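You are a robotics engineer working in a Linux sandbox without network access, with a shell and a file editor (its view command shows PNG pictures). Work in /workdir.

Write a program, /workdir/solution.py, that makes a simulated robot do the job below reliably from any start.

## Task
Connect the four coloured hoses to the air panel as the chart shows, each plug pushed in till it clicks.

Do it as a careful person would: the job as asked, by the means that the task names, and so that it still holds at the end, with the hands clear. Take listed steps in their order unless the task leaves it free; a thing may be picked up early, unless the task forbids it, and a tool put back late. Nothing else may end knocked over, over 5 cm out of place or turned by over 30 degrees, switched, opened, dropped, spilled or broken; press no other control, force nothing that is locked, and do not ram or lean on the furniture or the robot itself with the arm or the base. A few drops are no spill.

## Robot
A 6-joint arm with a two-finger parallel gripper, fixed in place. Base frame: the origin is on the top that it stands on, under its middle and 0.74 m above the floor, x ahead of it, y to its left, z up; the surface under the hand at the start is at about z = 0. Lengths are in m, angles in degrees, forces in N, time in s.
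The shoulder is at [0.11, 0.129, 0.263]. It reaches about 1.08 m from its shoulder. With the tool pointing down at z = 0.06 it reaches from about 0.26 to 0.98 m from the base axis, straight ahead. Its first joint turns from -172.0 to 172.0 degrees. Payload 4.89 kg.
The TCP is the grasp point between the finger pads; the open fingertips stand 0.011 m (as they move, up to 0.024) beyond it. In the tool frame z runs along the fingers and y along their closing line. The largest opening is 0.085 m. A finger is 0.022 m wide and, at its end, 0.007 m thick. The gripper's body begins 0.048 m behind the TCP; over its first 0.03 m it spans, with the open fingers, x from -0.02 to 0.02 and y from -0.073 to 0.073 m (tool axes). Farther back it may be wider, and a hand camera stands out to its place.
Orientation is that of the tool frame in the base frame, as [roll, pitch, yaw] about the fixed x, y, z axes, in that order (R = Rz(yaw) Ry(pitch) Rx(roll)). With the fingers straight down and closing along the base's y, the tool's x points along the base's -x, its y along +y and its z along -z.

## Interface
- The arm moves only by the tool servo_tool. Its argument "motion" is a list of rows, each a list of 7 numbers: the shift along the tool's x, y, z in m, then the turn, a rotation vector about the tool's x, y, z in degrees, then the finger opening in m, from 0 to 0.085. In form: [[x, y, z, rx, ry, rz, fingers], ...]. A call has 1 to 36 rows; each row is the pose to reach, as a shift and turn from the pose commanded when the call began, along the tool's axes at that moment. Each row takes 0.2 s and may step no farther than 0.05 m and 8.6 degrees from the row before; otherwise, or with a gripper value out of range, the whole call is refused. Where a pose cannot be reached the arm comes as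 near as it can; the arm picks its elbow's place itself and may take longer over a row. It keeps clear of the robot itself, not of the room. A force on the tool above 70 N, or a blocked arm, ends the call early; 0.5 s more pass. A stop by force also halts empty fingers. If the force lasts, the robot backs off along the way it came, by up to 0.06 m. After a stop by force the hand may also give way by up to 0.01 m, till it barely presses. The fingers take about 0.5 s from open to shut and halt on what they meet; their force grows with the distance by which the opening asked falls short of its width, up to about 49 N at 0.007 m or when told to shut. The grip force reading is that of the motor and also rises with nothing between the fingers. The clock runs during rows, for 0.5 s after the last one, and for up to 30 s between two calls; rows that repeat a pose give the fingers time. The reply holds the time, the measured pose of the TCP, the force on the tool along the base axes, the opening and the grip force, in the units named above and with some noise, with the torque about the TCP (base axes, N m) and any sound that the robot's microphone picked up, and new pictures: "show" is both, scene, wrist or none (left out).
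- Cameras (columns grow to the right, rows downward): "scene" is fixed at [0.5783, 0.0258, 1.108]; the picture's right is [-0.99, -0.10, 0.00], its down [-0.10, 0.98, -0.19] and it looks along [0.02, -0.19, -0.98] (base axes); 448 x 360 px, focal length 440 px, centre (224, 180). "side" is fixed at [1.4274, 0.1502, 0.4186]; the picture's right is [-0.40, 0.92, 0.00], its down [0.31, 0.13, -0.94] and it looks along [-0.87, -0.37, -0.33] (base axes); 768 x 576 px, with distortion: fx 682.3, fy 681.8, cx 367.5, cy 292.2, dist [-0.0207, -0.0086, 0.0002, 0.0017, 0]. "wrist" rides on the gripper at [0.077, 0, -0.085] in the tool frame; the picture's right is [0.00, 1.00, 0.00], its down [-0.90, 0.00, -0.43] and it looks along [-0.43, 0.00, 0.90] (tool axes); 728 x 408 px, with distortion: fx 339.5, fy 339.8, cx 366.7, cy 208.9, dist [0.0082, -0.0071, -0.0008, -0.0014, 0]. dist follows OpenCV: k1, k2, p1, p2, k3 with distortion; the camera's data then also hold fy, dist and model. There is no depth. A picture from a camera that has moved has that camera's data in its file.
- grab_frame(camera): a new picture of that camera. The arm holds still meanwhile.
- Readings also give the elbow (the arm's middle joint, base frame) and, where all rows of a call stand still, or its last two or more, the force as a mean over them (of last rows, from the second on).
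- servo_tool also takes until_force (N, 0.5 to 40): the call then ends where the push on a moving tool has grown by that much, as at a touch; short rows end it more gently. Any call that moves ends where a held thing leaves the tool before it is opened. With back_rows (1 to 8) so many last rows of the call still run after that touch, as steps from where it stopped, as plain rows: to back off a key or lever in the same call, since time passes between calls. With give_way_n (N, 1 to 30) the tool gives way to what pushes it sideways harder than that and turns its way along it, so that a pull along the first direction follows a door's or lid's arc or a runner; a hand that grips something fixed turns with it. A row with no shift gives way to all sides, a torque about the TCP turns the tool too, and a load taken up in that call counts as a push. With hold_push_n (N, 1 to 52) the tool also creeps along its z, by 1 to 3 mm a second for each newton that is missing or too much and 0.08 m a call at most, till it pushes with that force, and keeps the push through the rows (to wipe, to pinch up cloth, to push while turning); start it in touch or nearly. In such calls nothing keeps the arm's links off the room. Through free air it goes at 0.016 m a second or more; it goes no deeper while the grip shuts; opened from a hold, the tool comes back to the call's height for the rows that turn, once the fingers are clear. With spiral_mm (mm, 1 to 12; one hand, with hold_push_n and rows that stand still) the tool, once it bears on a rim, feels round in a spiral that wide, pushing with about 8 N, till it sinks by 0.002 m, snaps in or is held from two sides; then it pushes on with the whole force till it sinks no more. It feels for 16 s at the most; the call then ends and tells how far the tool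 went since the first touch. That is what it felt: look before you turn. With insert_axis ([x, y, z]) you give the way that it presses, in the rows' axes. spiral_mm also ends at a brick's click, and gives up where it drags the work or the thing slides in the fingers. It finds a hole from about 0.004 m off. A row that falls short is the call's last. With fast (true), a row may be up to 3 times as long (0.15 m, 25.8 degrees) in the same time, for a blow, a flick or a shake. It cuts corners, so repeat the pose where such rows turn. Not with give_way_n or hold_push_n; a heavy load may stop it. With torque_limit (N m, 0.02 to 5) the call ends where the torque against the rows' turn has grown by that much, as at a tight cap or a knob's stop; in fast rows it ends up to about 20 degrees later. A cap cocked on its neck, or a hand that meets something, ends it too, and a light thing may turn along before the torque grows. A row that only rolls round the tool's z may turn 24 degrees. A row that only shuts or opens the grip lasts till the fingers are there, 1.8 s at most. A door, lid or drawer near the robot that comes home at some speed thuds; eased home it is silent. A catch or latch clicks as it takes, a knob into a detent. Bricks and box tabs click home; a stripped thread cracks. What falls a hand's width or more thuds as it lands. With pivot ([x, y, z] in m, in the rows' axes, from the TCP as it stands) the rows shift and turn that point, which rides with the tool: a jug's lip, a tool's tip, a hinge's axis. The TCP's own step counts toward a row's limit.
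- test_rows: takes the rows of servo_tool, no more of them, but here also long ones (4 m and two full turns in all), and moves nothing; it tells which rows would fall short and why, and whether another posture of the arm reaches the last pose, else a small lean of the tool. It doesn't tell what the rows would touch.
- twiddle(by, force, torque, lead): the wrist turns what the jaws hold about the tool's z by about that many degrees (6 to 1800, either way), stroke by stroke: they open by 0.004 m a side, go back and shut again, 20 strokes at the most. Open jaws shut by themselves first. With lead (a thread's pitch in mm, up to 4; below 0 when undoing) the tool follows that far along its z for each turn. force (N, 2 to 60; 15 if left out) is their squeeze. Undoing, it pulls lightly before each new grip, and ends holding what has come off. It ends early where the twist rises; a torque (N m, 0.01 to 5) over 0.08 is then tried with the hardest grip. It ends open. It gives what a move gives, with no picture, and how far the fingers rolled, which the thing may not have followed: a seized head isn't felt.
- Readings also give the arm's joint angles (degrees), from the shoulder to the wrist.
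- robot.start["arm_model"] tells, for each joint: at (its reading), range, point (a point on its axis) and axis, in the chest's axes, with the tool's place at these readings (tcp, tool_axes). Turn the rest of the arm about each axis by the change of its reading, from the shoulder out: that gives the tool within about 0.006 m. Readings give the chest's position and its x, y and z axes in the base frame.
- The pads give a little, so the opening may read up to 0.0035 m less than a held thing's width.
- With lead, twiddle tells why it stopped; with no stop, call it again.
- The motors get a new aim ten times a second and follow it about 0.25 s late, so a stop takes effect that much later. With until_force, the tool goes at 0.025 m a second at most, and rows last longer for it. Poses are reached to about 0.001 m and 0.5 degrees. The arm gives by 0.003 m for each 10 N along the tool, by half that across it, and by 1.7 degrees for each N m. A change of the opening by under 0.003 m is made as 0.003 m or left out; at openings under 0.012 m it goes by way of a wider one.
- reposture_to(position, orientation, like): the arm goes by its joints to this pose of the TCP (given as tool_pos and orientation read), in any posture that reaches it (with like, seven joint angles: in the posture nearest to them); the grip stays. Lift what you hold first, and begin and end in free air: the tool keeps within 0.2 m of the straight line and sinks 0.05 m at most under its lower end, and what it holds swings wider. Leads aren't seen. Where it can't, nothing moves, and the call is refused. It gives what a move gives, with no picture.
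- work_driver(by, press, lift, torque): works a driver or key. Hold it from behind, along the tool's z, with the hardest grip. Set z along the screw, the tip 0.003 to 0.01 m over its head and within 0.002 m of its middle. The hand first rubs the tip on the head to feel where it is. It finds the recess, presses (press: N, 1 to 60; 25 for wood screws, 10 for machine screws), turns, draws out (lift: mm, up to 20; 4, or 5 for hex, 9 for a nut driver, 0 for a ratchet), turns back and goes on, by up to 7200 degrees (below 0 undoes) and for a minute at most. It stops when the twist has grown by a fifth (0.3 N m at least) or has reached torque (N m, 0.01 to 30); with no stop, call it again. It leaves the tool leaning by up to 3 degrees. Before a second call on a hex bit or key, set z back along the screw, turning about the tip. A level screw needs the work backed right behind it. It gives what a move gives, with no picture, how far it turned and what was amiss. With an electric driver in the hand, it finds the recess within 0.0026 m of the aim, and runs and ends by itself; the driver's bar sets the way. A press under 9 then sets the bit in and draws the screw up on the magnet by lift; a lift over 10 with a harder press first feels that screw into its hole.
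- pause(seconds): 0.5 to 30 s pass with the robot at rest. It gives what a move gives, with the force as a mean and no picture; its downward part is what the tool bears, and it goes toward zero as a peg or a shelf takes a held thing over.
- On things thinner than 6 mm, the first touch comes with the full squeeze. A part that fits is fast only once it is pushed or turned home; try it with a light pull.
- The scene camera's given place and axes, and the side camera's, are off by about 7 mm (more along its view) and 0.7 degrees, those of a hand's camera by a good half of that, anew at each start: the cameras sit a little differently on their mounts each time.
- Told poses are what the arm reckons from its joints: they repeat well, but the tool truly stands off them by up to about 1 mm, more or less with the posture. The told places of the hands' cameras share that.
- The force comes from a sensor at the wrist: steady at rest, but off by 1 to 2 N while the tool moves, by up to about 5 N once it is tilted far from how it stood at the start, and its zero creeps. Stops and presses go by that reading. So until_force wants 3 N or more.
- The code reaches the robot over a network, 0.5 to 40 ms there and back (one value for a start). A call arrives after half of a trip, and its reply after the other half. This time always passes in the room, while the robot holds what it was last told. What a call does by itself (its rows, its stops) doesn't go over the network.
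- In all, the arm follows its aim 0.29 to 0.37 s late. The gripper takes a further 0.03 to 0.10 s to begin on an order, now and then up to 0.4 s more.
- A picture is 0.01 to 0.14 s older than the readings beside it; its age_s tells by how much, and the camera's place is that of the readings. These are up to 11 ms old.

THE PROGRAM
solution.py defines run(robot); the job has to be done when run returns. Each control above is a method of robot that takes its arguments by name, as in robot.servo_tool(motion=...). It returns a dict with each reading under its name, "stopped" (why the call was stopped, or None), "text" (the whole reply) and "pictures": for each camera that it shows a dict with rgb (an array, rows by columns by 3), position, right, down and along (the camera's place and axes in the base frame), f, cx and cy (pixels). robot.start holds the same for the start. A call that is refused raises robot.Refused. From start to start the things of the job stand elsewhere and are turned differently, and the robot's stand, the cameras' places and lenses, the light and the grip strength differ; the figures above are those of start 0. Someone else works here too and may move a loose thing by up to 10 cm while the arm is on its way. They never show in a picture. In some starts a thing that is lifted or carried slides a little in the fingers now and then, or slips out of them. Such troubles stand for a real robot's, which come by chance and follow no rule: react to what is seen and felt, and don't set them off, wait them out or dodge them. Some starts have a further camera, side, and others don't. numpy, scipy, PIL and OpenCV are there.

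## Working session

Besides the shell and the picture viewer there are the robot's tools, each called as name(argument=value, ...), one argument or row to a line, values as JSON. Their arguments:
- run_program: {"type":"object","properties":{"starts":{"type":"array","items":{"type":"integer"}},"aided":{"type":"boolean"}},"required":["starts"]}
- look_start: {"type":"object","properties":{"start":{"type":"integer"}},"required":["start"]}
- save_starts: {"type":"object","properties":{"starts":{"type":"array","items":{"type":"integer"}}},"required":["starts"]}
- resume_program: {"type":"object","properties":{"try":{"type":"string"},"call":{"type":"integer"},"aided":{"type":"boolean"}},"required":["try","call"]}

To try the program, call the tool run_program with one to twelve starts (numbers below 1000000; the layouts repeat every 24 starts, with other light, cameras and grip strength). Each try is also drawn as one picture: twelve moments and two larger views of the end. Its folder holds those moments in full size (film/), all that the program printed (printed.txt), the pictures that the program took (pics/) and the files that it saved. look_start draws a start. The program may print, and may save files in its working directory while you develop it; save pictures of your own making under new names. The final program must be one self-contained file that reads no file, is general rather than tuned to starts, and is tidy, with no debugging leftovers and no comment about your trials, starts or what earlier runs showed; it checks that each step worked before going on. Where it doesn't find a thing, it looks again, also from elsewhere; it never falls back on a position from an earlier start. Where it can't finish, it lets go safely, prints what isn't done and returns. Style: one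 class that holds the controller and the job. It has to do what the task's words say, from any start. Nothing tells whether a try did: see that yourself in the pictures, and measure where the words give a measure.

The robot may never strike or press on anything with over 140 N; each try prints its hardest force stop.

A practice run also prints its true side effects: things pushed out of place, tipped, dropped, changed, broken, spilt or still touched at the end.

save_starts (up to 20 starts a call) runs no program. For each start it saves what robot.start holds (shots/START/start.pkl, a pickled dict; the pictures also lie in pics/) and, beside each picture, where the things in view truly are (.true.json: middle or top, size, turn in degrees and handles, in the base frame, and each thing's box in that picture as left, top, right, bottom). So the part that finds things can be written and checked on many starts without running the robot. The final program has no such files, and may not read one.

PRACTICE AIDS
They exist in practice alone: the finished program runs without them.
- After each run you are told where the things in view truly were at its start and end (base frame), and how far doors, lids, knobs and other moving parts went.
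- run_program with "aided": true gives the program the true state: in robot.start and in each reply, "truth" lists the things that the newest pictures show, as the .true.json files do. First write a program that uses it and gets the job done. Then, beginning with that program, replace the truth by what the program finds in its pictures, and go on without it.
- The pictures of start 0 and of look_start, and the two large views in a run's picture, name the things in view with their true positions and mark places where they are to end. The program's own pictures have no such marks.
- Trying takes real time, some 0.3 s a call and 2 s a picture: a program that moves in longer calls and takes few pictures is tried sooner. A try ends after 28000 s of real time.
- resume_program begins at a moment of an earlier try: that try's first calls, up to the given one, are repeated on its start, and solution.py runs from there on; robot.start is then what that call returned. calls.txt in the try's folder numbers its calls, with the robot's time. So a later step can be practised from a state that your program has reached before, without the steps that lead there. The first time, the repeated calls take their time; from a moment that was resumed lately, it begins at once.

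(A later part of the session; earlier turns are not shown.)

```bash
cd /workdir; cp solution.py v/sol_final1.py; tail -95 solution.py; grep -n -i -E 'open\(|pickle|trial|debug|truth' solution.py
```

```text
            port, = self.open_ports(colour)
            carried = self.bend_round(self.anchor(colour), port)
        if not (carried and self.plug_in(colour, port, drop)):
            return False
        self.seated.add(port)
        self.release()
        self.secure(colour, port)
        return port in self.seated

    # ---- The job

    def covers(self, colour, place):
        """Whether the loop of this hose will lie over or close by a place."""
        low, high = sorted(PORTS[port] for port in self.chart[colour])
        return low - 0.05 < place[0] < high + 0.05 and place[1] < LOOP_REACH

    def back_off(self, grip):
        """Lets go, and remembers the place so that it is not chosen over and over."""
        self.setbacks.append((grip.colour, grip.place))
        self.let_go()

    def attempt(self, step, bench, grip):
        """Does a step and backs off if it fails; False if there is no grip for it."""
        if grip is not None and not step(bench, grip):
            self.back_off(grip)
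        return grip is not None

    def draw_out(self, bench, colour):
        """Drags or else rakes a hose towards the open; the next survey shows where it came to."""
        if self.attempt(self.free_hose, bench, self.choose_stretch(bench, colour)):
            return True
        gap = self.choose_gap(bench, colour)
        if gap is not None:
            self.rake(gap)
            self.back_off(gap)
        return gap is not None

    def advance(self, bench):
        """Takes the next step; False if no hose offers one.

        A begun hose is finished first. Before another is begun, the hoses that its loop
        would trap are drawn out.
        """
        grips = {colour: self.plug_grips(bench, colour)
                 for colour in self.chart if self.open_ports(colour)}
        loose = [colour for colour in grips if self.anchor(colour) is None]
        trapped = {colour: [other for other in loose if colour in loose and other != colour
                            and all(self.covers(colour, grip.place) for grip in grips[other])]
                   for colour in grips}

        def rank(colour):
            farthest = max((grip.place[1] for grip in grips[colour]), default=0)
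            return colour in loose, len(trapped[colour]), farthest

        for colour in sorted(grips, key=rank):
            grip = min(grips[colour], key=self.drawback, default=None)
            if (any(self.draw_out(bench, other) for other in trapped[colour])
                    or self.attempt(self.connect, bench, grip) or self.draw_out(bench, colour)):
                return True
        return False

    def check_ports(self):
        """Looks at every port once more."""
        colours = {port: colour for colour, ports in self.chart.items() for port in ports}
        for port in PORTS:
            self.secure(colours[port], port)

    def work(self):
        """Surveys and acts by turns; where a survey offers nothing, it looks from other places."""
        if not any(self.find_panel() and self.study_chart() and self.measure_panel()
                   for _ in range(2)):
            print("The panel and its chart could not be made out.")
            return
        idle = 0
        for _ in range(ROUNDS):
            idle = 0 if self.advance(self.survey((0, 0.06, -0.06)[idle])) else idle + 1
            if len(self.seated) == len(PORTS) or idle == 1:
                self.check_ports()
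            if len(self.seated) == len(PORTS) or idle == 3:
                return

    def run(self):
        try:
            self.work()
        except self.robot.Refused as refusal:
            print("A move was refused:", refusal)
        self.let_go()
        self.rise(0.3)
        missing = [port for port in PORTS if port not in self.home]
        print("Not done: no plug has clicked home in port " + ", ".join(missing) if missing
              else "All four hoses are connected.")


def run(robot):
    HoseJob(robot).run()
```

run_program(
  starts=[7212,7213,7214,7215,7216,7217,7218,7219,7220,7221,7222,7223],
)

```text
start 7212: the program ran to its end; ended at 626 s after 388 calls; force stops 0; side effects: none; picture: runs/024_start7212/film.png
truly, at the start (base frame, m): blue air hose middle [0.409, -0.195, 0.004]; blue hose plug middle [0.576, -0.161, 0.007], turned -8.0 degrees; blue hose plug middle [0.238, -0.195, 0.007], turned 19.0 degrees; yellow air hose middle [0.91, -0.171, 0.004]; yellow hose plug middle [1.081, -0.172, 0.007], turned -10.0 degrees; yellow hose plug middle [0.744, -0.133, 0.007], turned 8.0 degrees; red air hose middle [0.769, -0.201, 0.006]; red hose plug middle [0.932, -0.154, 0.008], turned -169.0 degrees; red hose plug middle [0.599, -0.211, 0.007], turned -42.0 degrees; green air hose middle [0.425, -0.08, 0.004]; green hose plug middle [0.593, -0.108, 0.007], turned -28.0 degrees; green hose plug middle [0.266, -0.019, 0.007], turned -11.0 degrees; hose chart middle [0.623, -0.539, 0.133], turned 179.0 degrees
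truly, at the end (base frame, m): blue air hose middle [0.694, -0.206, 0.021]; blue hose plug middle [0.654, -0.299, 0.04], turned -10.0 degrees; blue hose plug middle [0.73, -0.299, 0.04], turned 75.0 degrees; yellow air hose middle [0.724, -0.222, 0.031]; yellow hose plug middle [0.83, -0.299, 0.04], turned -10.0 degrees; yellow hose plug middle [0.618, -0.299, 0.04], turned 63.0 degrees; red air hose middle [0.527, -0.21, 0.023]; red hose plug middle [0.582, -0.299, 0.04], turned 0.0 degrees; red hose plug middle [0.47, -0.299, 0.04], turned 120.0 degrees; green air hose middle [0.458, -0.215, 0.021]; green hose plug middle [0.37, -0.299, 0.04], turned -19.0 degrees; green hose plug middle [0.546, -0.299, 0.04], turned 74.0 degrees; hose chart middle [0.623, -0.539, 0.133], turned 179.0 degrees
All four hoses are connected.

start 7213: the program ran to its end; ended at 767 s after 508 calls; force stops 0; side effects: none; picture: runs/024_start7213/film.png
truly, at the start (base frame, m): blue air hose middle [0.374, -0.141, 0.004]; blue hose plug middle [0.528, -0.072, 0.007], turned 9.0 degrees; blue hose plug middle [0.208, -0.174, 0.007], turned 36.0 degrees; yellow air hose middle [0.665, -0.043, 0.004]; yellow hose plug middle [0.835, -0.03, 0.007], turned -11.0 degrees; yellow hose plug middle [0.496, -0.02, 0.007], turned 13.0 degrees; red air hose middle [0.827, -0.245, 0.004]; red hose plug middle [0.992, -0.203, 0.007], turned -3.0 degrees; red hose plug middle [0.656, -0.253, 0.007], turned 21.0 degrees; green air hose middle [0.412, -0.073, 0.007]; green hose plug middle [0.579, -0.116, 0.007], turned -153.0 degrees; green hose plug middle [0.247, -0.023, 0.007], turned -2.0 degrees
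truly, at the end (base frame, m): blue air hose middle [0.653, -0.257, 0.025]; blue hose plug middle [0.604, -0.299, 0.04], turned 28.0 degrees; blue hose plug middle [0.68, -0.299, 0.041], turned 68.0 degrees; yellow air hose middle [0.675, -0.22, 0.024]; yellow hose plug middle [0.568, -0.298, 0.04], turned -71.0 degrees; yellow hose plug middle [0.78, -0.299, 0.04], turned 66.0 degrees; red air hose middle [0.509, -0.237, 0.025]; red hose plug middle [0.532, -0.299, 0.04], turned 90.0 degrees; red hose plug middle [0.42, -0.299, 0.04], turned 98.0 degrees; green air hose middle [0.408, -0.214, 0.022]; green hose plug middle [0.32, -0.299, 0.04], turned -12.0 degrees; green hose plug middle [0.496, -0.299, 0.04], turned -24.0 degrees; hose chart middle [0.48, -0.535, 0.133], turned 176.0 degrees
All four hoses are connected.

start 7214: the program ran to its end; ended at 645 s after 402 calls; force stops 0; side effects: none; picture: runs/024_start7214/film.png
truly, at the start (base frame, m): blue air hose middle [0.287, -0.282, 0.004]; blue hose plug middle [0.456, -0.262, 0.007], turned -13.0 degrees; blue hose plug middle [0.117, -0.268, 0.007], turned 14.0 degrees; yellow air hose middle [0.783, -0.118, 0.004]; yellow hose plug middle [0.951, -0.149, 0.007], turned -26.0 degrees; yellow hose plug middle [0.626, -0.053, 0.007], turned -2.0 degrees; red air hose middle [0.785, -0.247, 0.004]; red hose plug middle [0.956, -0.243, 0.007], turned -16.0 degrees; red hose plug middle [0.618, -0.215, 0.007], turned 8.0 degrees; green air hose middle [0.347, -0.153, 0.004]; green hose plug middle [0.515, -0.18, 0.007], turned -28.0 degrees; green hose plug middle [0.188, -0.092, 0.007], turned -11.0 degrees; hose chart middle [0.587, -0.53, 0.133], turned -177.0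 degrees
truly, at the end (base frame, m): blue air hose middle [0.644, -0.206, 0.021]; blue hose plug middle [0.604, -0.299, 0.04], turned -58.0 degrees; blue hose plug middle [0.68, -0.299, 0.04], turned 129.0 degrees; yellow air hose middle [0.674, -0.222, 0.031]; yellow hose plug middle [0.78, -0.299, 0.04], turned -8.0 degrees; yellow hose plug middle [0.568, -0.299, 0.04], turned 80.0 degrees; red air hose middle [0.476, -0.209, 0.023]; red hose plug middle [0.532, -0.298, 0.04], turned -14.0 degrees; red hose plug middle [0.42, -0.299, 0.04], turned 6.0 degrees; green air hose middle [0.408, -0.214, 0.021]; green hose plug middle [0.32, -0.299, 0.04], turned -91.0 degrees; green hose plug middle [0.496, -0.299, 0.04], turned 154.0 degrees; hose chart middle [0.587, -0.53, 0.133], turned -177.0 degrees
All four hoses are connected.

start 7215: the program ran to its end; ended at 593 s after 384 calls; force stops 0; side effects: none; picture: runs/024_start7215/film.png
truly, at the start (base frame, m): blue air hose middle [0.372, -0.156, 0.004]; blue hose plug middle [0.539, -0.122, 0.007], turned -8.0 degrees; blue hose plug middle [0.201, -0.156, 0.007], turned 19.0 degrees; yellow air hose middle [0.765, -0.155, 0.004]; yellow hose plug middle [0.918, -0.08, 0.007], turned 10.0 degrees; yellow hose plug middle [0.599, -0.195, 0.007], turned 34.0 degrees; red air hose middle [0.748, -0.256, 0.004]; red hose plug middle [0.917, -0.235, 0.007], turned -11.0 degrees; red hose plug middle [0.578, -0.241, 0.007], turned 13.0 degrees; green air hose middle [0.176, -0.269, 0.004]; green hose plug middle [0.343, -0.238, 0.007], turned -8.0 degrees; green hose plug middle [0.005, -0.266, 0.007], turned 9.0 degrees; hose chart middle [0.553, -0.591, 0.133], turned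 179.0 degrees
truly, at the end (base frame, m): blue air hose middle [0.593, -0.256, 0.021]; blue hose plug middle [0.554, -0.349, 0.04], turned -88.0 degrees; blue hose plug middle [0.63, -0.349, 0.04], turned -111.0 degrees; yellow air hose middle [0.624, -0.269, 0.03]; yellow hose plug middle [0.518, -0.349, 0.04], turned -98.0 degrees; yellow hose plug middle [0.73, -0.349, 0.04], turned -38.0 degrees; red air hose middle [0.434, -0.285, 0.028]; red hose plug middle [0.482, -0.349, 0.04], turned -5.0 degrees; red hose plug middle [0.37, -0.349, 0.04], turned 110.0 degrees; green air hose middle [0.357, -0.265, 0.02]; green hose plug middle [0.27, -0.349, 0.04], turned -87.0 degrees; green hose plug middle [0.446, -0.349, 0.04], turned 8.0 degrees; hose chart middle [0.553, -0.591, 0.133], turned 179.0 degrees
All four hoses are connected.

start 7216: the program ran to its end; ended at 766 s after 473 calls; force stops 0; side effects: none; picture: runs/024_start7216/film.png
truly, at the start (base frame, m): blue air hose middle [0.407, -0.276, 0.004]; blue hose plug middle [0.577, -0.264, 0.007], turned -16.0 degrees; blue hose plug middle [0.238, -0.253, 0.007], turned 11.0 degrees; yellow air hose middle [0.811, -0.128, 0.004]; yellow hose plug middle [0.965, -0.054, 0.007], turned 10.0 degrees; yellow hose plug middle [0.645, -0.167, 0.007], turned 34.0 degrees; red air hose middle [0.851, -0.34, 0.004]; red hose plug middle [1.018, -0.309, 0.007], turned -7.0 degrees; red hose plug middle [0.68, -0.336, 0.007], turned 17.0 degrees; green air hose middle [0.357, -0.205, 0.004]; green hose plug middle [0.522, -0.165, 0.007], turned -5.0 degrees; green hose plug middle [0.186, -0.211, 0.007], turned 12.0 degrees
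truly, at the end (base frame, m): blue air hose middle [0.695, -0.256, 0.021]; blue hose plug middle [0.654, -0.348, 0.04], turned -121.0 degrees; blue hose plug middle [0.73, -0.349, 0.04], turned -100.0 degrees; yellow air hose middle [0.724, -0.272, 0.031]; yellow hose plug middle [0.83, -0.349, 0.04], turned -127.0 degrees; yellow hose plug middle [0.618, -0.349, 0.04], turned 30.0 degrees; red air hose middle [0.526, -0.257, 0.037]; red hose plug middle [0.47, -0.349, 0.04], turned 180.0 degrees; red hose plug middle [0.582, -0.349, 0.04], turned -179.0 degrees; green air hose middle [0.458, -0.264, 0.022]; green hose plug middle [0.37, -0.349, 0.04], turned -123.0 degrees; green hose plug middle [0.546, -0.349, 0.04], turned 131.0 degrees; hose chart middle [0.546, -0.598, 0.133], turned 178.0 degrees
All four hoses are connected.

start 7217: the program ran to its end; ended at 705 s after 440 calls; force stops 0; side effects: none; picture: runs/024_start7217/film.png
truly, at the start (base frame, m): blue air hose middle [0.354, -0.21, 0.004]; blue hose plug middle [0.525, -0.21, 0.007], turned -20.0 degrees; blue hose plug middle [0.188, -0.175, 0.007], turned 35.0 degrees; yellow air hose middle [0.855, -0.106, 0.004]; yellow hose plug middle [1.018, -0.057, 0.007], turned 1.0 degrees; yellow hose plug middle [0.685, -0.12, 0.007], turned 25.0 degrees; red air hose middle [0.721, -0.246, 0.004]; red hose plug middle [0.89, -0.216, 0.007], turned -7.0 degrees; red hose plug middle [0.55, -0.248, 0.007], turned 12.0 degrees; green air hose middle [0.423, -0.179, 0.005]; green hose plug middle [0.579, -0.112, 0.007], turned -4.0 degrees; green hose plug middle [0.256, -0.211, 0.008], turned -162.0 degrees; hose chart middle [0.529, -0.48, 0.133], turned 180.0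 degrees
truly, at the end (base frame, m): blue air hose middle [0.643, -0.157, 0.027]; blue hose plug middle [0.604, -0.249, 0.04], turned 12.0 degrees; blue hose plug middle [0.68, -0.249, 0.04], turned 88.0 degrees; yellow air hose middle [0.675, -0.175, 0.022]; yellow hose plug middle [0.78, -0.249, 0.04], turned 66.0 degrees; yellow hose plug middle [0.568, -0.249, 0.04], turned 66.0 degrees; red air hose middle [0.476, -0.158, 0.021]; red hose plug middle [0.42, -0.249, 0.04], turned -79.0 degrees; red hose plug middle [0.532, -0.249, 0.04], turned 8.0 degrees; green air hose middle [0.408, -0.163, 0.024]; green hose plug middle [0.32, -0.249, 0.04], turned -10.0 degrees; green hose plug middle [0.496, -0.249, 0.04], turned 167.0 degrees; hose chart middle [0.529, -0.48, 0.133], turned 180.0 degrees
All four hoses are connected.

start 7218: the program ran to its end; ended at 614 s after 394 calls; force stops 0; side effects: none; picture: runs/024_start7218/film.png
truly, at the start (base frame, m): blue air hose middle [0.398, -0.189, 0.004]; blue hose plug middle [0.567, -0.216, 0.007], turned -29.0 degrees; blue hose plug middle [0.239, -0.129, 0.007], turned -2.0 degrees; yellow air hose middle [0.659, -0.191, 0.004]; yellow hose plug middle [0.828, -0.211, 0.007], turned -22.0 degrees; yellow hose plug middle [0.498, -0.136, 0.007], turned 2.0 degrees; red air hose middle [0.77, -0.315, 0.004]; red hose plug middle [0.939, -0.332, 0.007], turned -24.0 degrees; red hose plug middle [0.608, -0.262, 0.007], turned 1.0 degrees; green air hose middle [0.3, -0.317, 0.004]; green hose plug middle [0.461, -0.26, 0.007], turned 0.0 degrees; green hose plug middle [0.131, -0.339, 0.007], turned 18.0 degrees; hose chart middle [0.489, -0.586, 0.133], turned -174.0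 degrees
truly, at the end (base frame, m): blue air hose middle [0.594, -0.256, 0.021]; blue hose plug middle [0.554, -0.349, 0.04], turned -59.0 degrees; blue hose plug middle [0.63, -0.349, 0.04], turned 3.0 degrees; yellow air hose middle [0.624, -0.272, 0.031]; yellow hose plug middle [0.73, -0.349, 0.04], turned 111.0 degrees; yellow hose plug middle [0.518, -0.349, 0.04], turned 163.0 degrees; red air hose middle [0.43, -0.26, 0.022]; red hose plug middle [0.482, -0.349, 0.04], turned -156.0 degrees; red hose plug middle [0.37, -0.348, 0.04], turned 34.0 degrees; green air hose middle [0.359, -0.266, 0.024]; green hose plug middle [0.446, -0.349, 0.04], turned -8.0 degrees; green hose plug middle [0.27, -0.349, 0.04], turned 75.0 degrees; hose chart middle [0.489, -0.586, 0.133], turned -174.0 degrees
All four hoses are connected.

start 7219: the program ran to its end; ended at 707 s after 454 calls; force stops 0; side effects: none; picture: runs/024_start7219/film.png
truly, at the start (base frame, m): blue air hose middle [0.464, -0.292, 0.004]; blue hose plug middle [0.632, -0.266, 0.007], turned -18.0 degrees; blue hose plug middle [0.294, -0.298, 0.007], turned 25.0 degrees; yellow air hose middle [0.851, -0.147, 0.004]; yellow hose plug middle [1.016, -0.106, 0.007], turned -2.0 degrees; yellow hose plug middle [0.68, -0.152, 0.007], turned 22.0 degrees; red air hose middle [0.816, -0.263, 0.004]; red hose plug middle [0.984, -0.287, 0.007], turned -26.0 degrees; red hose plug middle [0.656, -0.204, 0.007], turned -2.0 degrees; green air hose middle [0.398, -0.086, 0.004]; green hose plug middle [0.566, -0.062, 0.007], turned -11.0 degrees; green hose plug middle [0.228, -0.074, 0.007], turned 6.0 degrees
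truly, at the end (base frame, m): blue air hose middle [0.692, -0.205, 0.023]; blue hose plug middle [0.654, -0.299, 0.04], turned -141.0 degrees; blue hose plug middle [0.73, -0.299, 0.041], turned -87.0 degrees; yellow air hose middle [0.724, -0.225, 0.022]; yellow hose plug middle [0.83, -0.299, 0.04], turned -13.0 degrees; yellow hose plug middle [0.618, -0.299, 0.04], turned 136.0 degrees; red air hose middle [0.531, -0.211, 0.023]; red hose plug middle [0.582, -0.299, 0.04], turned -103.0 degrees; red hose plug middle [0.47, -0.299, 0.04], turned 17.0 degrees; green air hose middle [0.458, -0.214, 0.023]; green hose plug middle [0.37, -0.299, 0.04], turned -56.0 degrees; green hose plug middle [0.546, -0.299, 0.04], turned 147.0 degrees
All four hoses are connected.

start 7220: the program ran to its end; ended at 706 s after 430 calls; force stops 0; side effects: none; picture: runs/024_start7220/film.png
truly, at the start (base frame, m): blue air hose middle [0.4, -0.296, 0.004]; blue hose plug middle [0.569, -0.314, 0.007], turned -29.0 degrees; blue hose plug middle [0.238, -0.242, 0.007], turned 3.0 degrees; yellow air hose middle [0.722, -0.168, 0.004]; yellow hose plug middle [0.89, -0.201, 0.007], turned -27.0 degrees; yellow hose plug middle [0.566, -0.101, 0.007], turned -3.0 degrees; red air hose middle [0.721, -0.355, 0.004]; red hose plug middle [0.89, -0.359, 0.007], turned -23.0 degrees; red hose plug middle [0.551, -0.355, 0.007], turned 20.0 degrees; green air hose middle [0.344, -0.205, 0.004]; green hose plug middle [0.514, -0.22, 0.007], turned -24.0 degrees; green hose plug middle [0.181, -0.155, 0.007], turned -7.0 degrees
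truly, at the end (base frame, m): blue air hose middle [0.701, -0.258, 0.025]; blue hose plug middle [0.73, -0.349, 0.04], turned 160.0 degrees; blue hose plug middle [0.654, -0.349, 0.04], turned 42.0 degrees; yellow air hose middle [0.724, -0.271, 0.036]; yellow hose plug middle [0.83, -0.349, 0.04], turned -159.0 degrees; yellow hose plug middle [0.618, -0.349, 0.04], turned 83.0 degrees; red air hose middle [0.527, -0.258, 0.023]; red hose plug middle [0.47, -0.349, 0.04], turned -13.0 degrees; red hose plug middle [0.582, -0.349, 0.04], turned 10.0 degrees; green air hose middle [0.458, -0.264, 0.021]; green hose plug middle [0.37, -0.349, 0.04], turned -178.0 degrees; green hose plug middle [0.546, -0.349, 0.04], turned 58.0 degrees; hose chart middle [0.546, -0.596, 0.133], turned 179.0 degrees
All four hoses are connected.

start 7221: the program ran to its end; ended at 655 s after 419 calls; force stops 0; side effects: none; picture: runs/024_start7221/film.png
truly, at the start (base frame, m): blue air hose middle [0.501, -0.236, 0.004]; blue hose plug middle [0.671, -0.227, 0.007], turned -17.0 degrees; blue hose plug middle [0.333, -0.21, 0.007], turned 10.0 degrees; yellow air hose middle [0.808, -0.028, 0.004]; yellow hose plug middle [0.979, -0.019, 0.007], turned -13.0 degrees; yellow hose plug middle [0.64, -0.001, 0.007], turned 11.0 degrees; red air hose middle [0.775, -0.112, 0.004]; red hose plug middle [0.944, -0.133, 0.007], turned -25.0 degrees; red hose plug middle [0.614, -0.057, 0.007], turned -1.0 degrees; green air hose middle [0.493, -0.095, 0.004]; green hose plug middle [0.66, -0.125, 0.007], turned -29.0 degrees; green hose plug middle [0.335, -0.03, 0.007], turned -12.0 degrees
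truly, at the end (base frame, m): blue air hose middle [0.704, -0.159, 0.025]; blue hose plug middle [0.73, -0.249, 0.04], turned -123.0 degrees; blue hose plug middle [0.654, -0.249, 0.04], turned 8.0 degrees; yellow air hose middle [0.724, -0.171, 0.036]; yellow hose plug middle [0.83, -0.249, 0.04], turned 131.0 degrees; yellow hose plug middle [0.618, -0.249, 0.04], turned 168.0 degrees; red air hose middle [0.525, -0.159, 0.023]; red hose plug middle [0.582, -0.249, 0.04], turned 10.0 degrees; red hose plug middle [0.47, -0.248, 0.04], turned 8.0 degrees; green air hose middle [0.458, -0.163, 0.024]; green hose plug middle [0.37, -0.249, 0.04], turned -114.0 degrees; green hose plug middle [0.546, -0.249, 0.041], turned -83.0 degrees; hose chart middle [0.662, -0.491, 0.133], turned 179.0 degrees
All four hoses are connected.

start 7222: the program ran to its end; ended at 621 s after 366 calls; force stops 0; side effects: none; picture: runs/024_start7222/film.png
truly, at the start (base frame, m): blue air hose middle [0.333, -0.273, 0.004]; blue hose plug middle [0.503, -0.288, 0.007], turned -25.0 degrees; blue hose plug middle [0.17, -0.224, 0.007], turned 2.0 degrees; yellow air hose middle [0.73, -0.165, 0.004]; yellow hose plug middle [0.898, -0.134, 0.007], turned -8.0 degrees; yellow hose plug middle [0.56, -0.159, 0.007], turned 49.0 degrees; red air hose middle [0.657, -0.149, 0.009]; red hose plug middle [0.822, -0.101, 0.007], turned 49.0 degrees; red hose plug middle [0.489, -0.165, 0.007], turned -113.0 degrees; green air hose middle [0.38, -0.174, 0.004]; green hose plug middle [0.543, -0.22, 0.007], turned -37.0 degrees; green hose plug middle [0.229, -0.094, 0.007], turned -15.0 degrees
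truly, at the end (base frame, m): blue air hose middle [0.641, -0.204, 0.032]; blue hose plug middle [0.68, -0.299, 0.04], turned -179.0 degrees; blue hose plug middle [0.604, -0.299, 0.04], turned -180.0 degrees; yellow air hose middle [0.675, -0.22, 0.023]; yellow hose plug middle [0.568, -0.299, 0.04], turned -10.0 degrees; yellow hose plug middle [0.78, -0.299, 0.04], turned 104.0 degrees; red air hose middle [0.478, -0.208, 0.029]; red hose plug middle [0.42, -0.299, 0.04], turned -32.0 degrees; red hose plug middle [0.532, -0.299, 0.04], turned 178.0 degrees; green air hose middle [0.407, -0.214, 0.022]; green hose plug middle [0.32, -0.299, 0.04], turned -70.0 degrees; green hose plug middle [0.496, -0.299, 0.04], turned -1.0 degrees; hose chart middle [0.536, -0.538, 0.133], turned 176.0 degrees
All four hoses are connected.

start 7223: the program ran to its end; ended at 733 s after 470 calls; force stops 0; side effects: none; picture: runs/024_start7223/film.png
truly, at the start (base frame, m): blue air hose middle [0.328, -0.262, 0.004]; blue hose plug middle [0.496, -0.291, 0.007], turned -30.0 degrees; blue hose plug middle [0.169, -0.199, 0.007], turned -3.0 degrees; yellow air hose middle [0.779, -0.226, 0.004]; yellow hose plug middle [0.945, -0.267, 0.007], turned -10.0 degrees; yellow hose plug middle [0.627, -0.149, 0.007], turned -27.0 degrees; red air hose middle [0.74, -0.279, 0.006]; red hose plug middle [0.887, -0.22, 0.008], turned -157.0 degrees; red hose plug middle [0.591, -0.233, 0.007], turned -92.0 degrees; green air hose middle [0.417, -0.077, 0.004]; green hose plug middle [0.587, -0.086, 0.007], turned -22.0 degrees; green hose plug middle [0.253, -0.033, 0.007], turned -5.0 degrees
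truly, at the end (base frame, m): blue air hose middle [0.643, -0.207, 0.026]; blue hose plug middle [0.68, -0.299, 0.04], turned 119.0 degrees; blue hose plug middle [0.604, -0.299, 0.04], turned 99.0 degrees; yellow air hose middle [0.674, -0.226, 0.021]; yellow hose plug middle [0.78, -0.299, 0.04], turned -85.0 degrees; yellow hose plug middle [0.568, -0.299, 0.04], turned 37.0 degrees; red air hose middle [0.478, -0.21, 0.022]; red hose plug middle [0.532, -0.299, 0.04], turned 97.0 degrees; red hose plug middle [0.42, -0.299, 0.04], turned 29.0 degrees; green air hose middle [0.408, -0.213, 0.023]; green hose plug middle [0.32, -0.299, 0.04], turned -82.0 degrees; green hose plug middle [0.496, -0.299, 0.04], turned 27.0 degrees; hose chart middle [0.534, -0.534, 0.133], turned -179.0 degrees
All four hoses are connected.
```

View /workdir/runs/024_start7213/film.png

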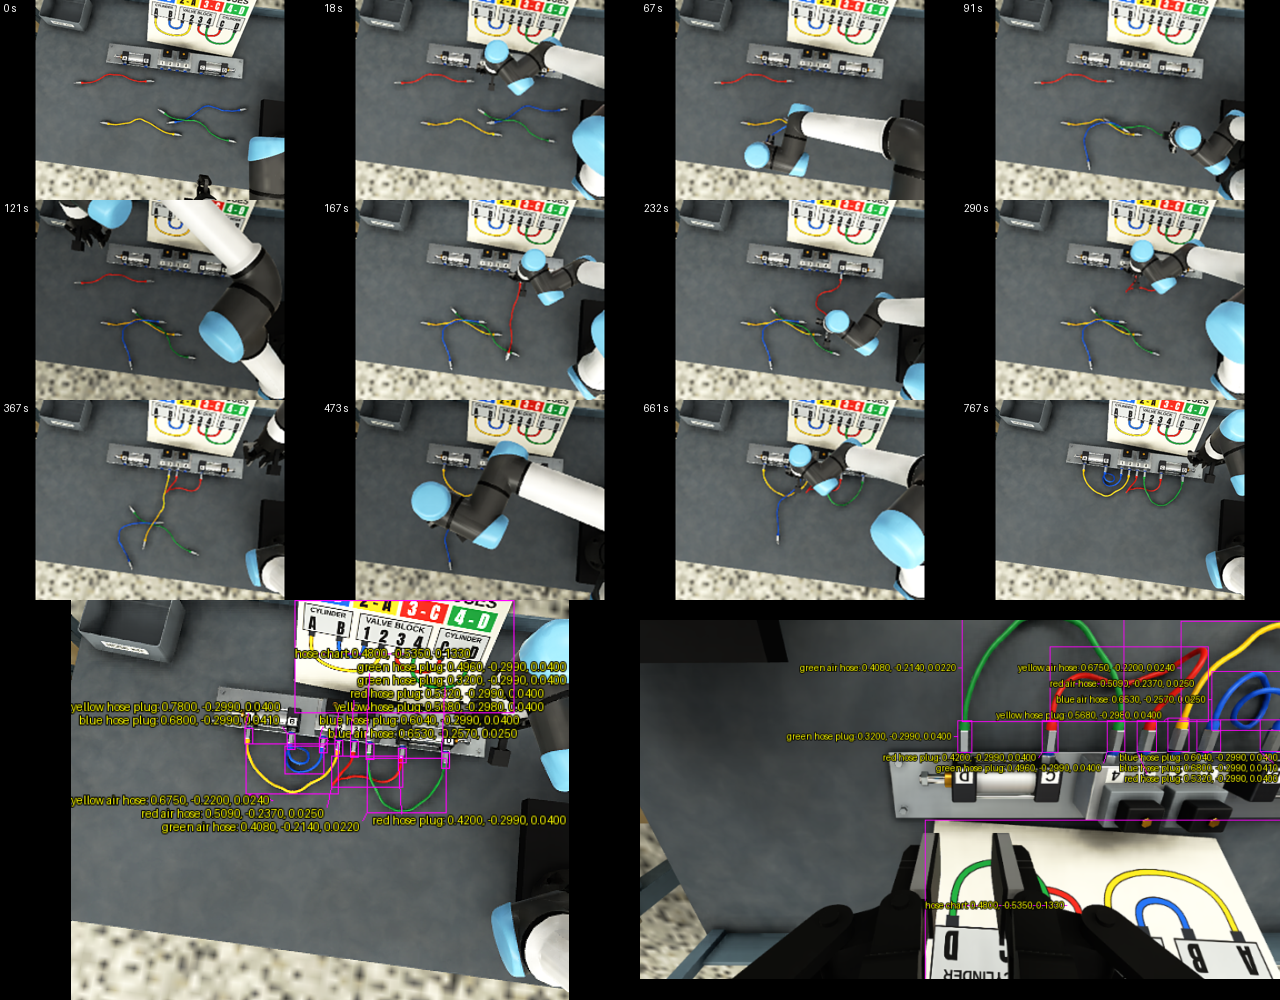

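```bash
cd /workdir; ls runs/024_start7213; sed -n '1,6p;60,66p' runs/024_start7213/calls.txt | cut -c1-220; grep -c . runs/024_start*/calls.txt; grep -i -c -E 'thud|slip|left the' runs/024_start*/calls.txt
```

```text
calls.txt
film
film.png
pics
printed.txt
solution.py
1 0.0 s grab_frame
2 1.1 s servo_tool
3 2.5 s test_rows
4 5.9 s servo_tool
5 5.9 s grab_frame
6 7.5 s servo_tool
60 85.4 s test_rows
61 85.5 s test_rows
62 85.5 s test_rows
63 85.5 s test_rows
64 85.5 s test_rows
65 85.5 s test_rows
66 85.5 s test_rows
runs/024_start7212/calls.txt:388
runs/024_start7213/calls.txt:508
runs/024_start7214/calls.txt:402
runs/024_start7215/calls.txt:384
runs/024_start7216/calls.txt:473
runs/024_start7217/calls.txt:440
runs/024_start7218/calls.txt:394
runs/024_start7219/calls.txt:454
runs/024_start7220/calls.txt:430
runs/024_start7221/calls.txt:419
runs/024_start7222/calls.txt:366
runs/024_start7223/calls.txt:470
runs/024_start7212/calls.txt:0
runs/024_start7213/calls.txt:0
runs/024_start7214/calls.txt:0
runs/024_start7215/calls.txt:0
runs/024_start7216/calls.txt:0
runs/024_start7217/calls.txt:0
runs/024_start7218/calls.txt:0
runs/024_start7219/calls.txt:0
runs/024_start7220/calls.txt:0
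runs/024_start7221/calls.txt:0
runs/024_start7222/calls.txt:0
runs/024_start7223/calls.txt:0
```

run_program(
  starts=[31200,31201,31202,31203,31204,31205,31206,31207,31208,31209,31210,31211],
)

```text
start 31200: the program ran to its end; ended at 709 s after 443 calls; force stops 0; side effects: none; picture: runs/025_start31200/film.png
truly, at the start (base frame, m): blue air hose middle [0.337, -0.274, 0.007]; blue hose plug middle [0.503, -0.248, 0.008], turned -172.0 degrees; blue hose plug middle [0.172, -0.246, 0.007], turned -57.0 degrees; yellow air hose middle [0.778, -0.152, 0.004]; yellow hose plug middle [0.947, -0.128, 0.007], turned -7.0 degrees; yellow hose plug middle [0.608, -0.14, 0.007], turned 16.0 degrees; red air hose middle [0.831, -0.227, 0.004]; red hose plug middle [1.0, -0.204, 0.007], turned -10.0 degrees; red hose plug middle [0.661, -0.215, 0.007], turned 14.0 degrees; green air hose middle [0.413, -0.268, 0.005]; green hose plug middle [0.569, -0.201, 0.007], turned -7.0 degrees; green hose plug middle [0.245, -0.296, 0.008], turned -168.0 degrees; hose chart middle [0.511, -0.53, 0.133], turned -176.0 degrees
truly, at the end (base frame, m): blue air hose middle [0.644, -0.207, 0.026]; blue hose plug middle [0.68, -0.299, 0.04], turned -172.0 degrees; blue hose plug middle [0.604, -0.299, 0.04], turned 38.0 degrees; yellow air hose middle [0.674, -0.225, 0.022]; yellow hose plug middle [0.78, -0.299, 0.04], turned 36.0 degrees; yellow hose plug middle [0.568, -0.299, 0.04], turned 26.0 degrees; red air hose middle [0.476, -0.208, 0.028]; red hose plug middle [0.532, -0.299, 0.04], turned -4.0 degrees; red hose plug middle [0.42, -0.299, 0.04], turned -180.0 degrees; green air hose middle [0.407, -0.218, 0.021]; green hose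 plug middle [0.496, -0.299, 0.04], turned -78.0 degrees; green hose plug middle [0.32, -0.299, 0.04], turned 13.0 degrees; hose chart middle [0.511, -0.53, 0.133], turned -176.0 degrees
All four hoses are connected.

start 31201: the program ran to its end; ended at 689 s after 443 calls; force stops 0; side effects: none; picture: runs/025_start31201/film.png
truly, at the start (base frame, m): blue air hose middle [0.347, -0.337, 0.004]; blue hose plug middle [0.505, -0.275, 0.007], turned 2.0 degrees; blue hose plug middle [0.179, -0.366, 0.007], turned 29.0 degrees; yellow air hose middle [0.767, -0.193, 0.004]; yellow hose plug middle [0.936, -0.169, 0.007], turned -7.0 degrees; yellow hose plug middle [0.597, -0.18, 0.007], turned 16.0 degrees; red air hose middle [0.785, -0.353, 0.004]; red hose plug middle [0.953, -0.376, 0.007], turned -33.0 degrees; red hose plug middle [0.618, -0.324, 0.007], turned 18.0 degrees; green air hose middle [0.365, -0.269, 0.004]; green hose plug middle [0.517, -0.194, 0.007], turned 7.0 degrees; green hose plug middle [0.199, -0.311, 0.007], turned 24.0 degrees
truly, at the end (base frame, m): blue air hose middle [0.643, -0.256, 0.021]; blue hose plug middle [0.604, -0.349, 0.04], turned -11.0 degrees; blue hose plug middle [0.68, -0.349, 0.04], turned -178.0 degrees; yellow air hose middle [0.675, -0.269, 0.03]; yellow hose plug middle [0.568, -0.349, 0.04], turned -12.0 degrees; yellow hose plug middle [0.78, -0.349, 0.04], turned 31.0 degrees; red air hose middle [0.48, -0.259, 0.025]; red hose plug middle [0.42, -0.349, 0.04], turned 180.0 degrees; red hose plug middle [0.532, -0.349, 0.04], turned -180.0 degrees; green air hose middle [0.408, -0.264, 0.021]; green hose plug middle [0.32, -0.349, 0.04], turned -9.0 degrees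; green hose plug middle [0.496, -0.349, 0.04], turned 168.0 degrees; hose chart middle [0.562, -0.584, 0.133], turned -178.0 degrees
All four hoses are connected.

start 31202: the program ran to its end; ended at 655 s after 417 calls; force stops 0; side effects: none; picture: runs/025_start31202/film.png
truly, at the start (base frame, m): blue air hose middle [0.341, -0.232, 0.004]; blue hose plug middle [0.488, -0.318, 0.007], turned -50.0 degrees; blue hose plug middle [0.214, -0.118, 0.007], turned -23.0 degrees; yellow air hose middle [0.729, -0.354, 0.004]; yellow hose plug middle [0.866, -0.455, 0.007], turned -52.0 degrees; yellow hose plug middle [0.616, -0.226, 0.007], turned -28.0 degrees; red air hose middle [0.646, -0.551, 0.004]; red hose plug middle [0.747, -0.688, 0.007], turned -71.0 degrees; red hose plug middle [0.575, -0.395, 0.007], turned -47.0 degrees; green air hose middle [0.424, -0.104, 0.004]; green hose plug middle [0.555, -0.213, 0.007], turned -59.0 degrees; green hose plug middle [0.318, 0.03, 0.007], turned -42.0 degrees; hose chart middle [0.246, -0.529, 0.133], turned 134.0 degrees
truly, at the end (base frame, m): blue air hose middle [0.592, -0.389, 0.021]; blue hose plug middle [0.498, -0.427, 0.04], turned -94.0 degrees; blue hose plug middle [0.552, -0.48, 0.04], turned 52.0 degrees; yellow air hose middle [0.602, -0.421, 0.031]; yellow hose plug middle [0.623, -0.551, 0.04], turned -171.0 degrees; yellow hose plug middle [0.473, -0.401, 0.04], turned 141.0 degrees; red air hose middle [0.471, -0.273, 0.023]; red hose plug middle [0.447, -0.376, 0.04], turned 162.0 degrees; red hose plug middle [0.368, -0.296, 0.04], turned 63.0 degrees; green air hose middle [0.42, -0.228, 0.021]; green hose plug middle [0.298, -0.226, 0.04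], turned -163.0 degrees; green hose plug middle [0.422, -0.35, 0.04], turned -172.0 degrees; hose chart middle [0.246, -0.529, 0.133], turned 134.0 degrees
All four hoses are connected.

start 31203: the program ran to its end; ended at 711 s after 449 calls; force stops 0; side effects: none; picture: runs/025_start31203/film.png
truly, at the start (base frame, m): blue air hose middle [0.366, -0.29, 0.004]; blue hose plug middle [0.537, -0.284, 0.007], turned -18.0 degrees; blue hose plug middle [0.199, -0.261, 0.007], turned 9.0 degrees; yellow air hose middle [0.658, -0.042, 0.004]; yellow hose plug middle [0.829, -0.032, 0.007], turned -12.0 degrees; yellow hose plug middle [0.49, -0.016, 0.007], turned -6.0 degrees; red air hose middle [0.809, -0.282, 0.004]; red hose plug middle [0.979, -0.306, 0.007], turned 12.0 degrees; red hose plug middle [0.64, -0.305, 0.007], turned -20.0 degrees; green air hose middle [0.46, -0.092, 0.005]; green hose plug middle [0.613, -0.02, 0.008], turned -161.0 degrees; green hose plug middle [0.294, -0.129, 0.007], turned 15.0 degrees; hose chart middle [0.568, -0.542, 0.133], turned 177.0 degrees
truly, at the end (base frame, m): blue air hose middle [0.651, -0.208, 0.025]; blue hose plug middle [0.68, -0.299, 0.04], turned 3.0 degrees; blue hose plug middle [0.604, -0.299, 0.04], turned 65.0 degrees; yellow air hose middle [0.674, -0.221, 0.036]; yellow hose plug middle [0.78, -0.299, 0.04], turned -3.0 degrees; yellow hose plug middle [0.568, -0.299, 0.04], turned 28.0 degrees; red air hose middle [0.476, -0.21, 0.022]; red hose plug middle [0.532, -0.298, 0.04], turned 81.0 degrees; red hose plug middle [0.42, -0.299, 0.04], turned 0.0 degrees; green air hose middle [0.408, -0.213, 0.025]; green hose plug middle [0.32, -0.299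, 0.04], turned -42.0 degrees; green hose plug middle [0.496, -0.299, 0.04], turned 51.0 degrees; hose chart middle [0.568, -0.542, 0.133], turned 177.0 degrees
All four hoses are connected.

start 31204: the program ran to its end; ended at 671 s after 428 calls; force stops 0; side effects: none; picture: runs/025_start31204/film.png
truly, at the start (base frame, m): blue air hose middle [0.493, -0.34, 0.004]; blue hose plug middle [0.658, -0.294, 0.007], turned 5.0 degrees; blue hose plug middle [0.323, -0.354, 0.007], turned 26.0 degrees; yellow air hose middle [0.896, -0.231, 0.004]; yellow hose plug middle [1.064, -0.201, 0.007], turned -12.0 degrees; yellow hose plug middle [0.726, -0.226, 0.007], turned 30.0 degrees; red air hose middle [0.83, -0.24, 0.011]; red hose plug middle [1.0, -0.236, 0.007], turned 94.0 degrees; red hose plug middle [0.662, -0.216, 0.007], turned -97.0 degrees; green air hose middle [0.304, -0.212, 0.004]; green hose plug middle [0.455, -0.134, 0.007], turned 8.0 degrees; green hose plug middle [0.14, -0.257, 0.007], turned 25.0 degrees; hose chart middle [0.515, -0.585, 0.133], turned -178.0 degrees
truly, at the end (base frame, m): blue air hose middle [0.693, -0.257, 0.02]; blue hose plug middle [0.654, -0.349, 0.04], turned -11.0 degrees; blue hose plug middle [0.73, -0.349, 0.04], turned 175.0 degrees; yellow air hose middle [0.724, -0.272, 0.031]; yellow hose plug middle [0.83, -0.349, 0.04], turned -38.0 degrees; yellow hose plug middle [0.618, -0.349, 0.04], turned 7.0 degrees; red air hose middle [0.523, -0.261, 0.025]; red hose plug middle [0.582, -0.349, 0.04], turned 55.0 degrees; red hose plug middle [0.47, -0.349, 0.04], turned 3.0 degrees; green air hose middle [0.458, -0.263, 0.025]; green hose plug middle [0.37, -0.349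, 0.04], turned -11.0 degrees; green hose plug middle [0.546, -0.349, 0.04], turned 36.0 degrees; hose chart middle [0.515, -0.585, 0.133], turned -178.0 degrees
All four hoses are connected.

start 31205: the program ran to its end; ended at 675 s after 437 calls; force stops 0; side effects: none; picture: runs/025_start31205/film.png
truly, at the start (base frame, m): blue air hose middle [0.242, -0.292, 0.004]; blue hose plug middle [0.402, -0.237, 0.007], turned -9.0 degrees; blue hose plug middle [0.077, -0.334, 0.007], turned 36.0 degrees; yellow air hose middle [0.732, -0.265, 0.004]; yellow hose plug middle [0.898, -0.246, 0.007], turned -68.0 degrees; yellow hose plug middle [0.565, -0.247, 0.007], turned 67.0 degrees; red air hose middle [0.826, -0.263, 0.006]; red hose plug middle [0.995, -0.26, 0.007], turned -20.0 degrees; red hose plug middle [0.661, -0.222, 0.007], turned 89.0 degrees; green air hose middle [0.396, -0.069, 0.004]; green hose plug middle [0.553, -0.003, 0.007], turned 4.0 degrees; green hose plug middle [0.229, -0.102, 0.007], turned 21.0 degrees; hose chart middle [0.514, -0.548, 0.133], turned -178.0 degrees
truly, at the end (base frame, m): blue air hose middle [0.642, -0.205, 0.022]; blue hose plug middle [0.604, -0.299, 0.04], turned -51.0 degrees; blue hose plug middle [0.68, -0.299, 0.04], turned 6.0 degrees; yellow air hose middle [0.674, -0.225, 0.023]; yellow hose plug middle [0.78, -0.299, 0.04], turned 42.0 degrees; yellow hose plug middle [0.568, -0.299, 0.04], turned 149.0 degrees; red air hose middle [0.478, -0.21, 0.022]; red hose plug middle [0.532, -0.299, 0.04], turned -132.0 degrees; red hose plug middle [0.42, -0.299, 0.04], turned 22.0 degrees; green air hose middle [0.408, -0.214, 0.023]; green hose plug middle [0.32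, -0.299, 0.04], turned -19.0 degrees; green hose plug middle [0.496, -0.299, 0.04], turned 133.0 degrees; hose chart middle [0.514, -0.548, 0.133], turned -178.0 degrees
All four hoses are connected.

start 31206: the program ran to its end; ended at 625 s after 402 calls; force stops 0; side effects: none; picture: runs/025_start31206/film.png
truly, at the start (base frame, m): blue air hose middle [0.325, -0.365, 0.004]; blue hose plug middle [0.495, -0.355, 0.007], turned 18.0 degrees; blue hose plug middle [0.161, -0.412, 0.007], turned 2.0 degrees; yellow air hose middle [0.815, -0.191, 0.004]; yellow hose plug middle [0.984, -0.167, 0.007], turned -7.0 degrees; yellow hose plug middle [0.645, -0.179, 0.007], turned 17.0 degrees; red air hose middle [0.874, -0.32, 0.004]; red hose plug middle [1.044, -0.322, 0.007], turned -18.0 degrees; red hose plug middle [0.708, -0.283, 0.007], turned 6.0 degrees; green air hose middle [0.455, -0.225, 0.004]; green hose plug middle [0.619, -0.272, 0.007], turned -35.0 degrees; green hose plug middle [0.304, -0.145, 0.007], turned -18.0 degrees
truly, at the end (base frame, m): blue air hose middle [0.695, -0.263, 0.026]; blue hose plug middle [0.73, -0.349, 0.041], turned 83.0 degrees; blue hose plug middle [0.654, -0.349, 0.04], turned 174.0 degrees; yellow air hose middle [0.724, -0.276, 0.02]; yellow hose plug middle [0.83, -0.349, 0.04], turned -16.0 degrees; yellow hose plug middle [0.618, -0.349, 0.04], turned 91.0 degrees; red air hose middle [0.53, -0.26, 0.022]; red hose plug middle [0.582, -0.349, 0.04], turned 1.0 degrees; red hose plug middle [0.47, -0.349, 0.04], turned 7.0 degrees; green air hose middle [0.458, -0.266, 0.025]; green hose plug middle [0.546, -0.349, 0.04], turned 175.0 degrees; green hose plug middle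 [0.37, -0.349, 0.04], turned 126.0 degrees; hose chart middle [0.573, -0.606, 0.133], turned -180.0 degrees
All four hoses are connected.

start 31207: the program ran to its end; ended at 733 s after 452 calls; force stops 0; side effects: none; picture: runs/025_start31207/film.png
truly, at the start (base frame, m): blue air hose middle [0.4, -0.313, 0.004]; blue hose plug middle [0.568, -0.282, 0.007], turned -10.0 degrees; blue hose plug middle [0.23, -0.308, 0.007], turned 17.0 degrees; yellow air hose middle [0.889, -0.244, 0.004]; yellow hose plug middle [1.06, -0.251, 0.007], turned -13.0 degrees; yellow hose plug middle [0.725, -0.201, 0.007], turned 20.0 degrees; red air hose middle [0.774, -0.3, 0.006]; red hose plug middle [0.933, -0.237, 0.008], turned -168.0 degrees; red hose plug middle [0.607, -0.333, 0.007], turned -32.0 degrees; green air hose middle [0.482, -0.126, 0.004]; green hose plug middle [0.652, -0.135, 0.007], turned -22.0 degrees; green hose plug middle [0.317, -0.083, 0.007], turned -5.0 degrees
truly, at the end (base frame, m): blue air hose middle [0.693, -0.256, 0.021]; blue hose plug middle [0.654, -0.349, 0.04], turned -5.0 degrees; blue hose plug middle [0.73, -0.349, 0.04], turned 150.0 degrees; yellow air hose middle [0.724, -0.268, 0.029]; yellow hose plug middle [0.618, -0.348, 0.04], turned -106.0 degrees; yellow hose plug middle [0.83, -0.349, 0.04], turned -175.0 degrees; red air hose middle [0.527, -0.258, 0.024]; red hose plug middle [0.582, -0.349, 0.04], turned -92.0 degrees; red hose plug middle [0.47, -0.349, 0.04], turned -8.0 degrees; green air hose middle [0.46, -0.267, 0.022]; green hose plug middle [0.546, -0.349, 0.04], turned -113.0 degrees; green hose plug middle [0.37, -0.349, 0.04], turned 180.0 degrees; hose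 chart middle [0.585, -0.583, 0.133], turned -179.0 degrees
All four hoses are connected.

start 31208: the program ran to its end; ended at 660 s after 403 calls; force stops 0; side effects: none; picture: runs/025_start31208/film.png
truly, at the start (base frame, m): blue air hose middle [0.746, -0.376, 0.004]; blue hose plug middle [0.608, -0.277, 0.007], turned 124.0 degrees; blue hose plug middle [0.861, -0.502, 0.007], turned 152.0 degrees; yellow air hose middle [0.321, 0.021, 0.004]; yellow hose plug middle [0.242, 0.174, 0.007], turned 112.0 degrees; yellow hose plug middle [0.378, -0.141, 0.007], turned 98.0 degrees; red air hose middle [0.395, -0.008, 0.006]; red hose plug middle [0.264, 0.098, 0.007], turned -46.0 degrees; red hose plug middle [0.5, -0.14, 0.007], turned 105.0 degrees; green air hose middle [0.678, -0.403, 0.004]; green hose plug middle [0.55, -0.29, 0.007], turned 120.0 degrees; green hose plug middle [0.779, -0.539, 0.007], turned 137.0 degrees; hose chart middle [0.829, -0.092, 0.133], turned -44.0 degrees
truly, at the end (base frame, m): blue air hose middle [0.471, -0.178, 0.025]; blue hose plug middle [0.508, -0.085, 0.04], turned -12.0 degrees; blue hose plug middle [0.562, -0.139, 0.04], turned 31.0 degrees; yellow air hose middle [0.457, -0.145, 0.024]; yellow hose plug middle [0.588, -0.164, 0.04], turned 33.0 degrees; yellow hose plug middle [0.438, -0.015, 0.04], turned -167.0 degrees; red air hose middle [0.589, -0.294, 0.021]; red hose plug middle [0.692, -0.269, 0.04], turned 171.0 degrees; red hose plug middle [0.613, -0.19, 0.04], turned -125.0 degrees; green air hose middle [0.64, -0.339, 0.026]; green hose plug middle [0.763, -0.34, 0.04], turned 126.0 degrees; green hose plug middle [0.639, -0.215, 0.04], turned 169.0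 degrees; hose chart middle [0.829, -0.092, 0.133], turned -44.0 degrees
All four hoses are connected.

start 31209: the program ran to its end; ended at 611 s after 397 calls; force stops 0; side effects: none; picture: runs/025_start31209/film.png
truly, at the start (base frame, m): blue air hose middle [0.348, -0.204, 0.004]; blue hose plug middle [0.509, -0.149, 0.007], turned -1.0 degrees; blue hose plug middle [0.179, -0.224, 0.007], turned 26.0 degrees; yellow air hose middle [0.841, -0.09, 0.004]; yellow hose plug middle [1.011, -0.075, 0.007], turned -10.0 degrees; yellow hose plug middle [0.672, -0.069, 0.007], turned 13.0 degrees; red air hose middle [0.728, -0.228, 0.004]; red hose plug middle [0.896, -0.2, 0.007], turned -8.0 degrees; red hose plug middle [0.557, -0.22, 0.007], turned 16.0 degrees; green air hose middle [0.474, -0.081, 0.004]; green hose plug middle [0.638, -0.125, 0.007], turned -34.0 degrees; green hose plug middle [0.322, -0.003, 0.007], turned -17.0 degrees; hose chart middle [0.606, -0.489, 0.133], turned 177.0 degrees
truly, at the end (base frame, m): blue air hose middle [0.692, -0.156, 0.022]; blue hose plug middle [0.654, -0.249, 0.04], turned -33.0 degrees; blue hose plug middle [0.73, -0.249, 0.04], turned 141.0 degrees; yellow air hose middle [0.725, -0.175, 0.021]; yellow hose plug middle [0.83, -0.249, 0.04], turned 107.0 degrees; yellow hose plug middle [0.618, -0.249, 0.04], turned 82.0 degrees; red air hose middle [0.526, -0.158, 0.021]; red hose plug middle [0.47, -0.249, 0.04], turned -19.0 degrees; red hose plug middle [0.582, -0.249, 0.04], turned 99.0 degrees; green air hose middle [0.458, -0.163, 0.024]; green hose plug middle [0.37, -0.249, 0.04], turned -44.0 degrees; green hose plug middle [0.546, -0.249, 0.04], turned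 109.0 degrees; hose chart middle [0.606, -0.489, 0.133], turned 177.0 degrees
All four hoses are connected.

start 31210: the program ran to its end; ended at 713 s after 455 calls; force stops 0; side effects: none; picture: runs/025_start31210/film.png
truly, at the start (base frame, m): blue air hose middle [0.437, -0.161, 0.004]; blue hose plug middle [0.587, -0.081, 0.007], turned 8.0 degrees; blue hose plug middle [0.273, -0.208, 0.007], turned 35.0 degrees; yellow air hose middle [0.792, -0.127, 0.004]; yellow hose plug middle [0.951, -0.067, 0.007], turned 2.0 degrees; yellow hose plug middle [0.623, -0.152, 0.007], turned 32.0 degrees; red air hose middle [0.855, -0.225, 0.007]; red hose plug middle [1.016, -0.278, 0.007], turned -52.0 degrees; red hose plug middle [0.699, -0.157, 0.007], turned -20.0 degrees; green air hose middle [0.49, -0.045, 0.004]; green hose plug middle [0.661, -0.049, 0.007], turned -20.0 degrees; green hose plug middle [0.324, -0.007, 0.007], turned -3.0 degrees
truly, at the end (base frame, m): blue air hose middle [0.693, -0.104, 0.034]; blue hose plug middle [0.654, -0.199, 0.04], turned -180.0 degrees; blue hose plug middle [0.73, -0.199, 0.04], turned -179.0 degrees; yellow air hose middle [0.725, -0.125, 0.024]; yellow hose plug middle [0.83, -0.199, 0.04], turned 88.0 degrees; yellow hose plug middle [0.618, -0.199, 0.04], turned 55.0 degrees; red air hose middle [0.538, -0.11, 0.031]; red hose plug middle [0.47, -0.199, 0.04], turned 160.0 degrees; red hose plug middle [0.582, -0.199, 0.04], turned -11.0 degrees; green air hose middle [0.458, -0.114, 0.021]; green hose plug middle [0.37, -0.199, 0.04], turned -83.0 degrees; green hose plug middle [0.546, -0.199, 0.04], turned -177.0 degrees; hose chart middle [0.619, -0.419,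 0.133], turned 180.0 degrees
All four hoses are connected.

start 31211: the program ran to its end; ended at 565 s after 358 calls; force stops 0; side effects: none; picture: runs/025_start31211/film.png
truly, at the start (base frame, m): blue air hose middle [0.387, -0.193, 0.004]; blue hose plug middle [0.552, -0.239, 0.007], turned -36.0 degrees; blue hose plug middle [0.236, -0.115, 0.007], turned -8.0 degrees; yellow air hose middle [0.807, -0.168, 0.004]; yellow hose plug middle [0.977, -0.182, 0.007], turned -20.0 degrees; yellow hose plug middle [0.644, -0.118, 0.007], turned 4.0 degrees; red air hose middle [0.772, -0.297, 0.004]; red hose plug middle [0.931, -0.234, 0.007], turned 4.0 degrees; red hose plug middle [0.604, -0.325, 0.007], turned 28.0 degrees; green air hose middle [0.352, -0.281, 0.004]; green hose plug middle [0.521, -0.299, 0.007], turned -25.0 degrees; green hose plug middle [0.189, -0.23, 0.007], turned -8.0 degrees; hose chart middle [0.508, -0.587, 0.133], turned 176.0 degrees
truly, at the end (base frame, m): blue air hose middle [0.694, -0.256, 0.021]; blue hose plug middle [0.654, -0.349, 0.04], turned -69.0 degrees; blue hose plug middle [0.73, -0.349, 0.04], turned 113.0 degrees; yellow air hose middle [0.724, -0.272, 0.031]; yellow hose plug middle [0.83, -0.349, 0.04], turned -10.0 degrees; yellow hose plug middle [0.618, -0.349, 0.04], turned 41.0 degrees; red air hose middle [0.524, -0.257, 0.023]; red hose plug middle [0.47, -0.349, 0.04], turned -2.0 degrees; red hose plug middle [0.582, -0.348, 0.04], turned 14.0 degrees; green air hose middle [0.458, -0.264, 0.021]; green hose plug middle [0.37, -0.349, 0.04], turned -7.0 degrees; green hose plug middle [0.546, -0.348, 0.04], turned 42.0 degrees; hose chart middle [0.508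, -0.587, 0.133], turned 176.0 degrees
All four hoses are connected.
```

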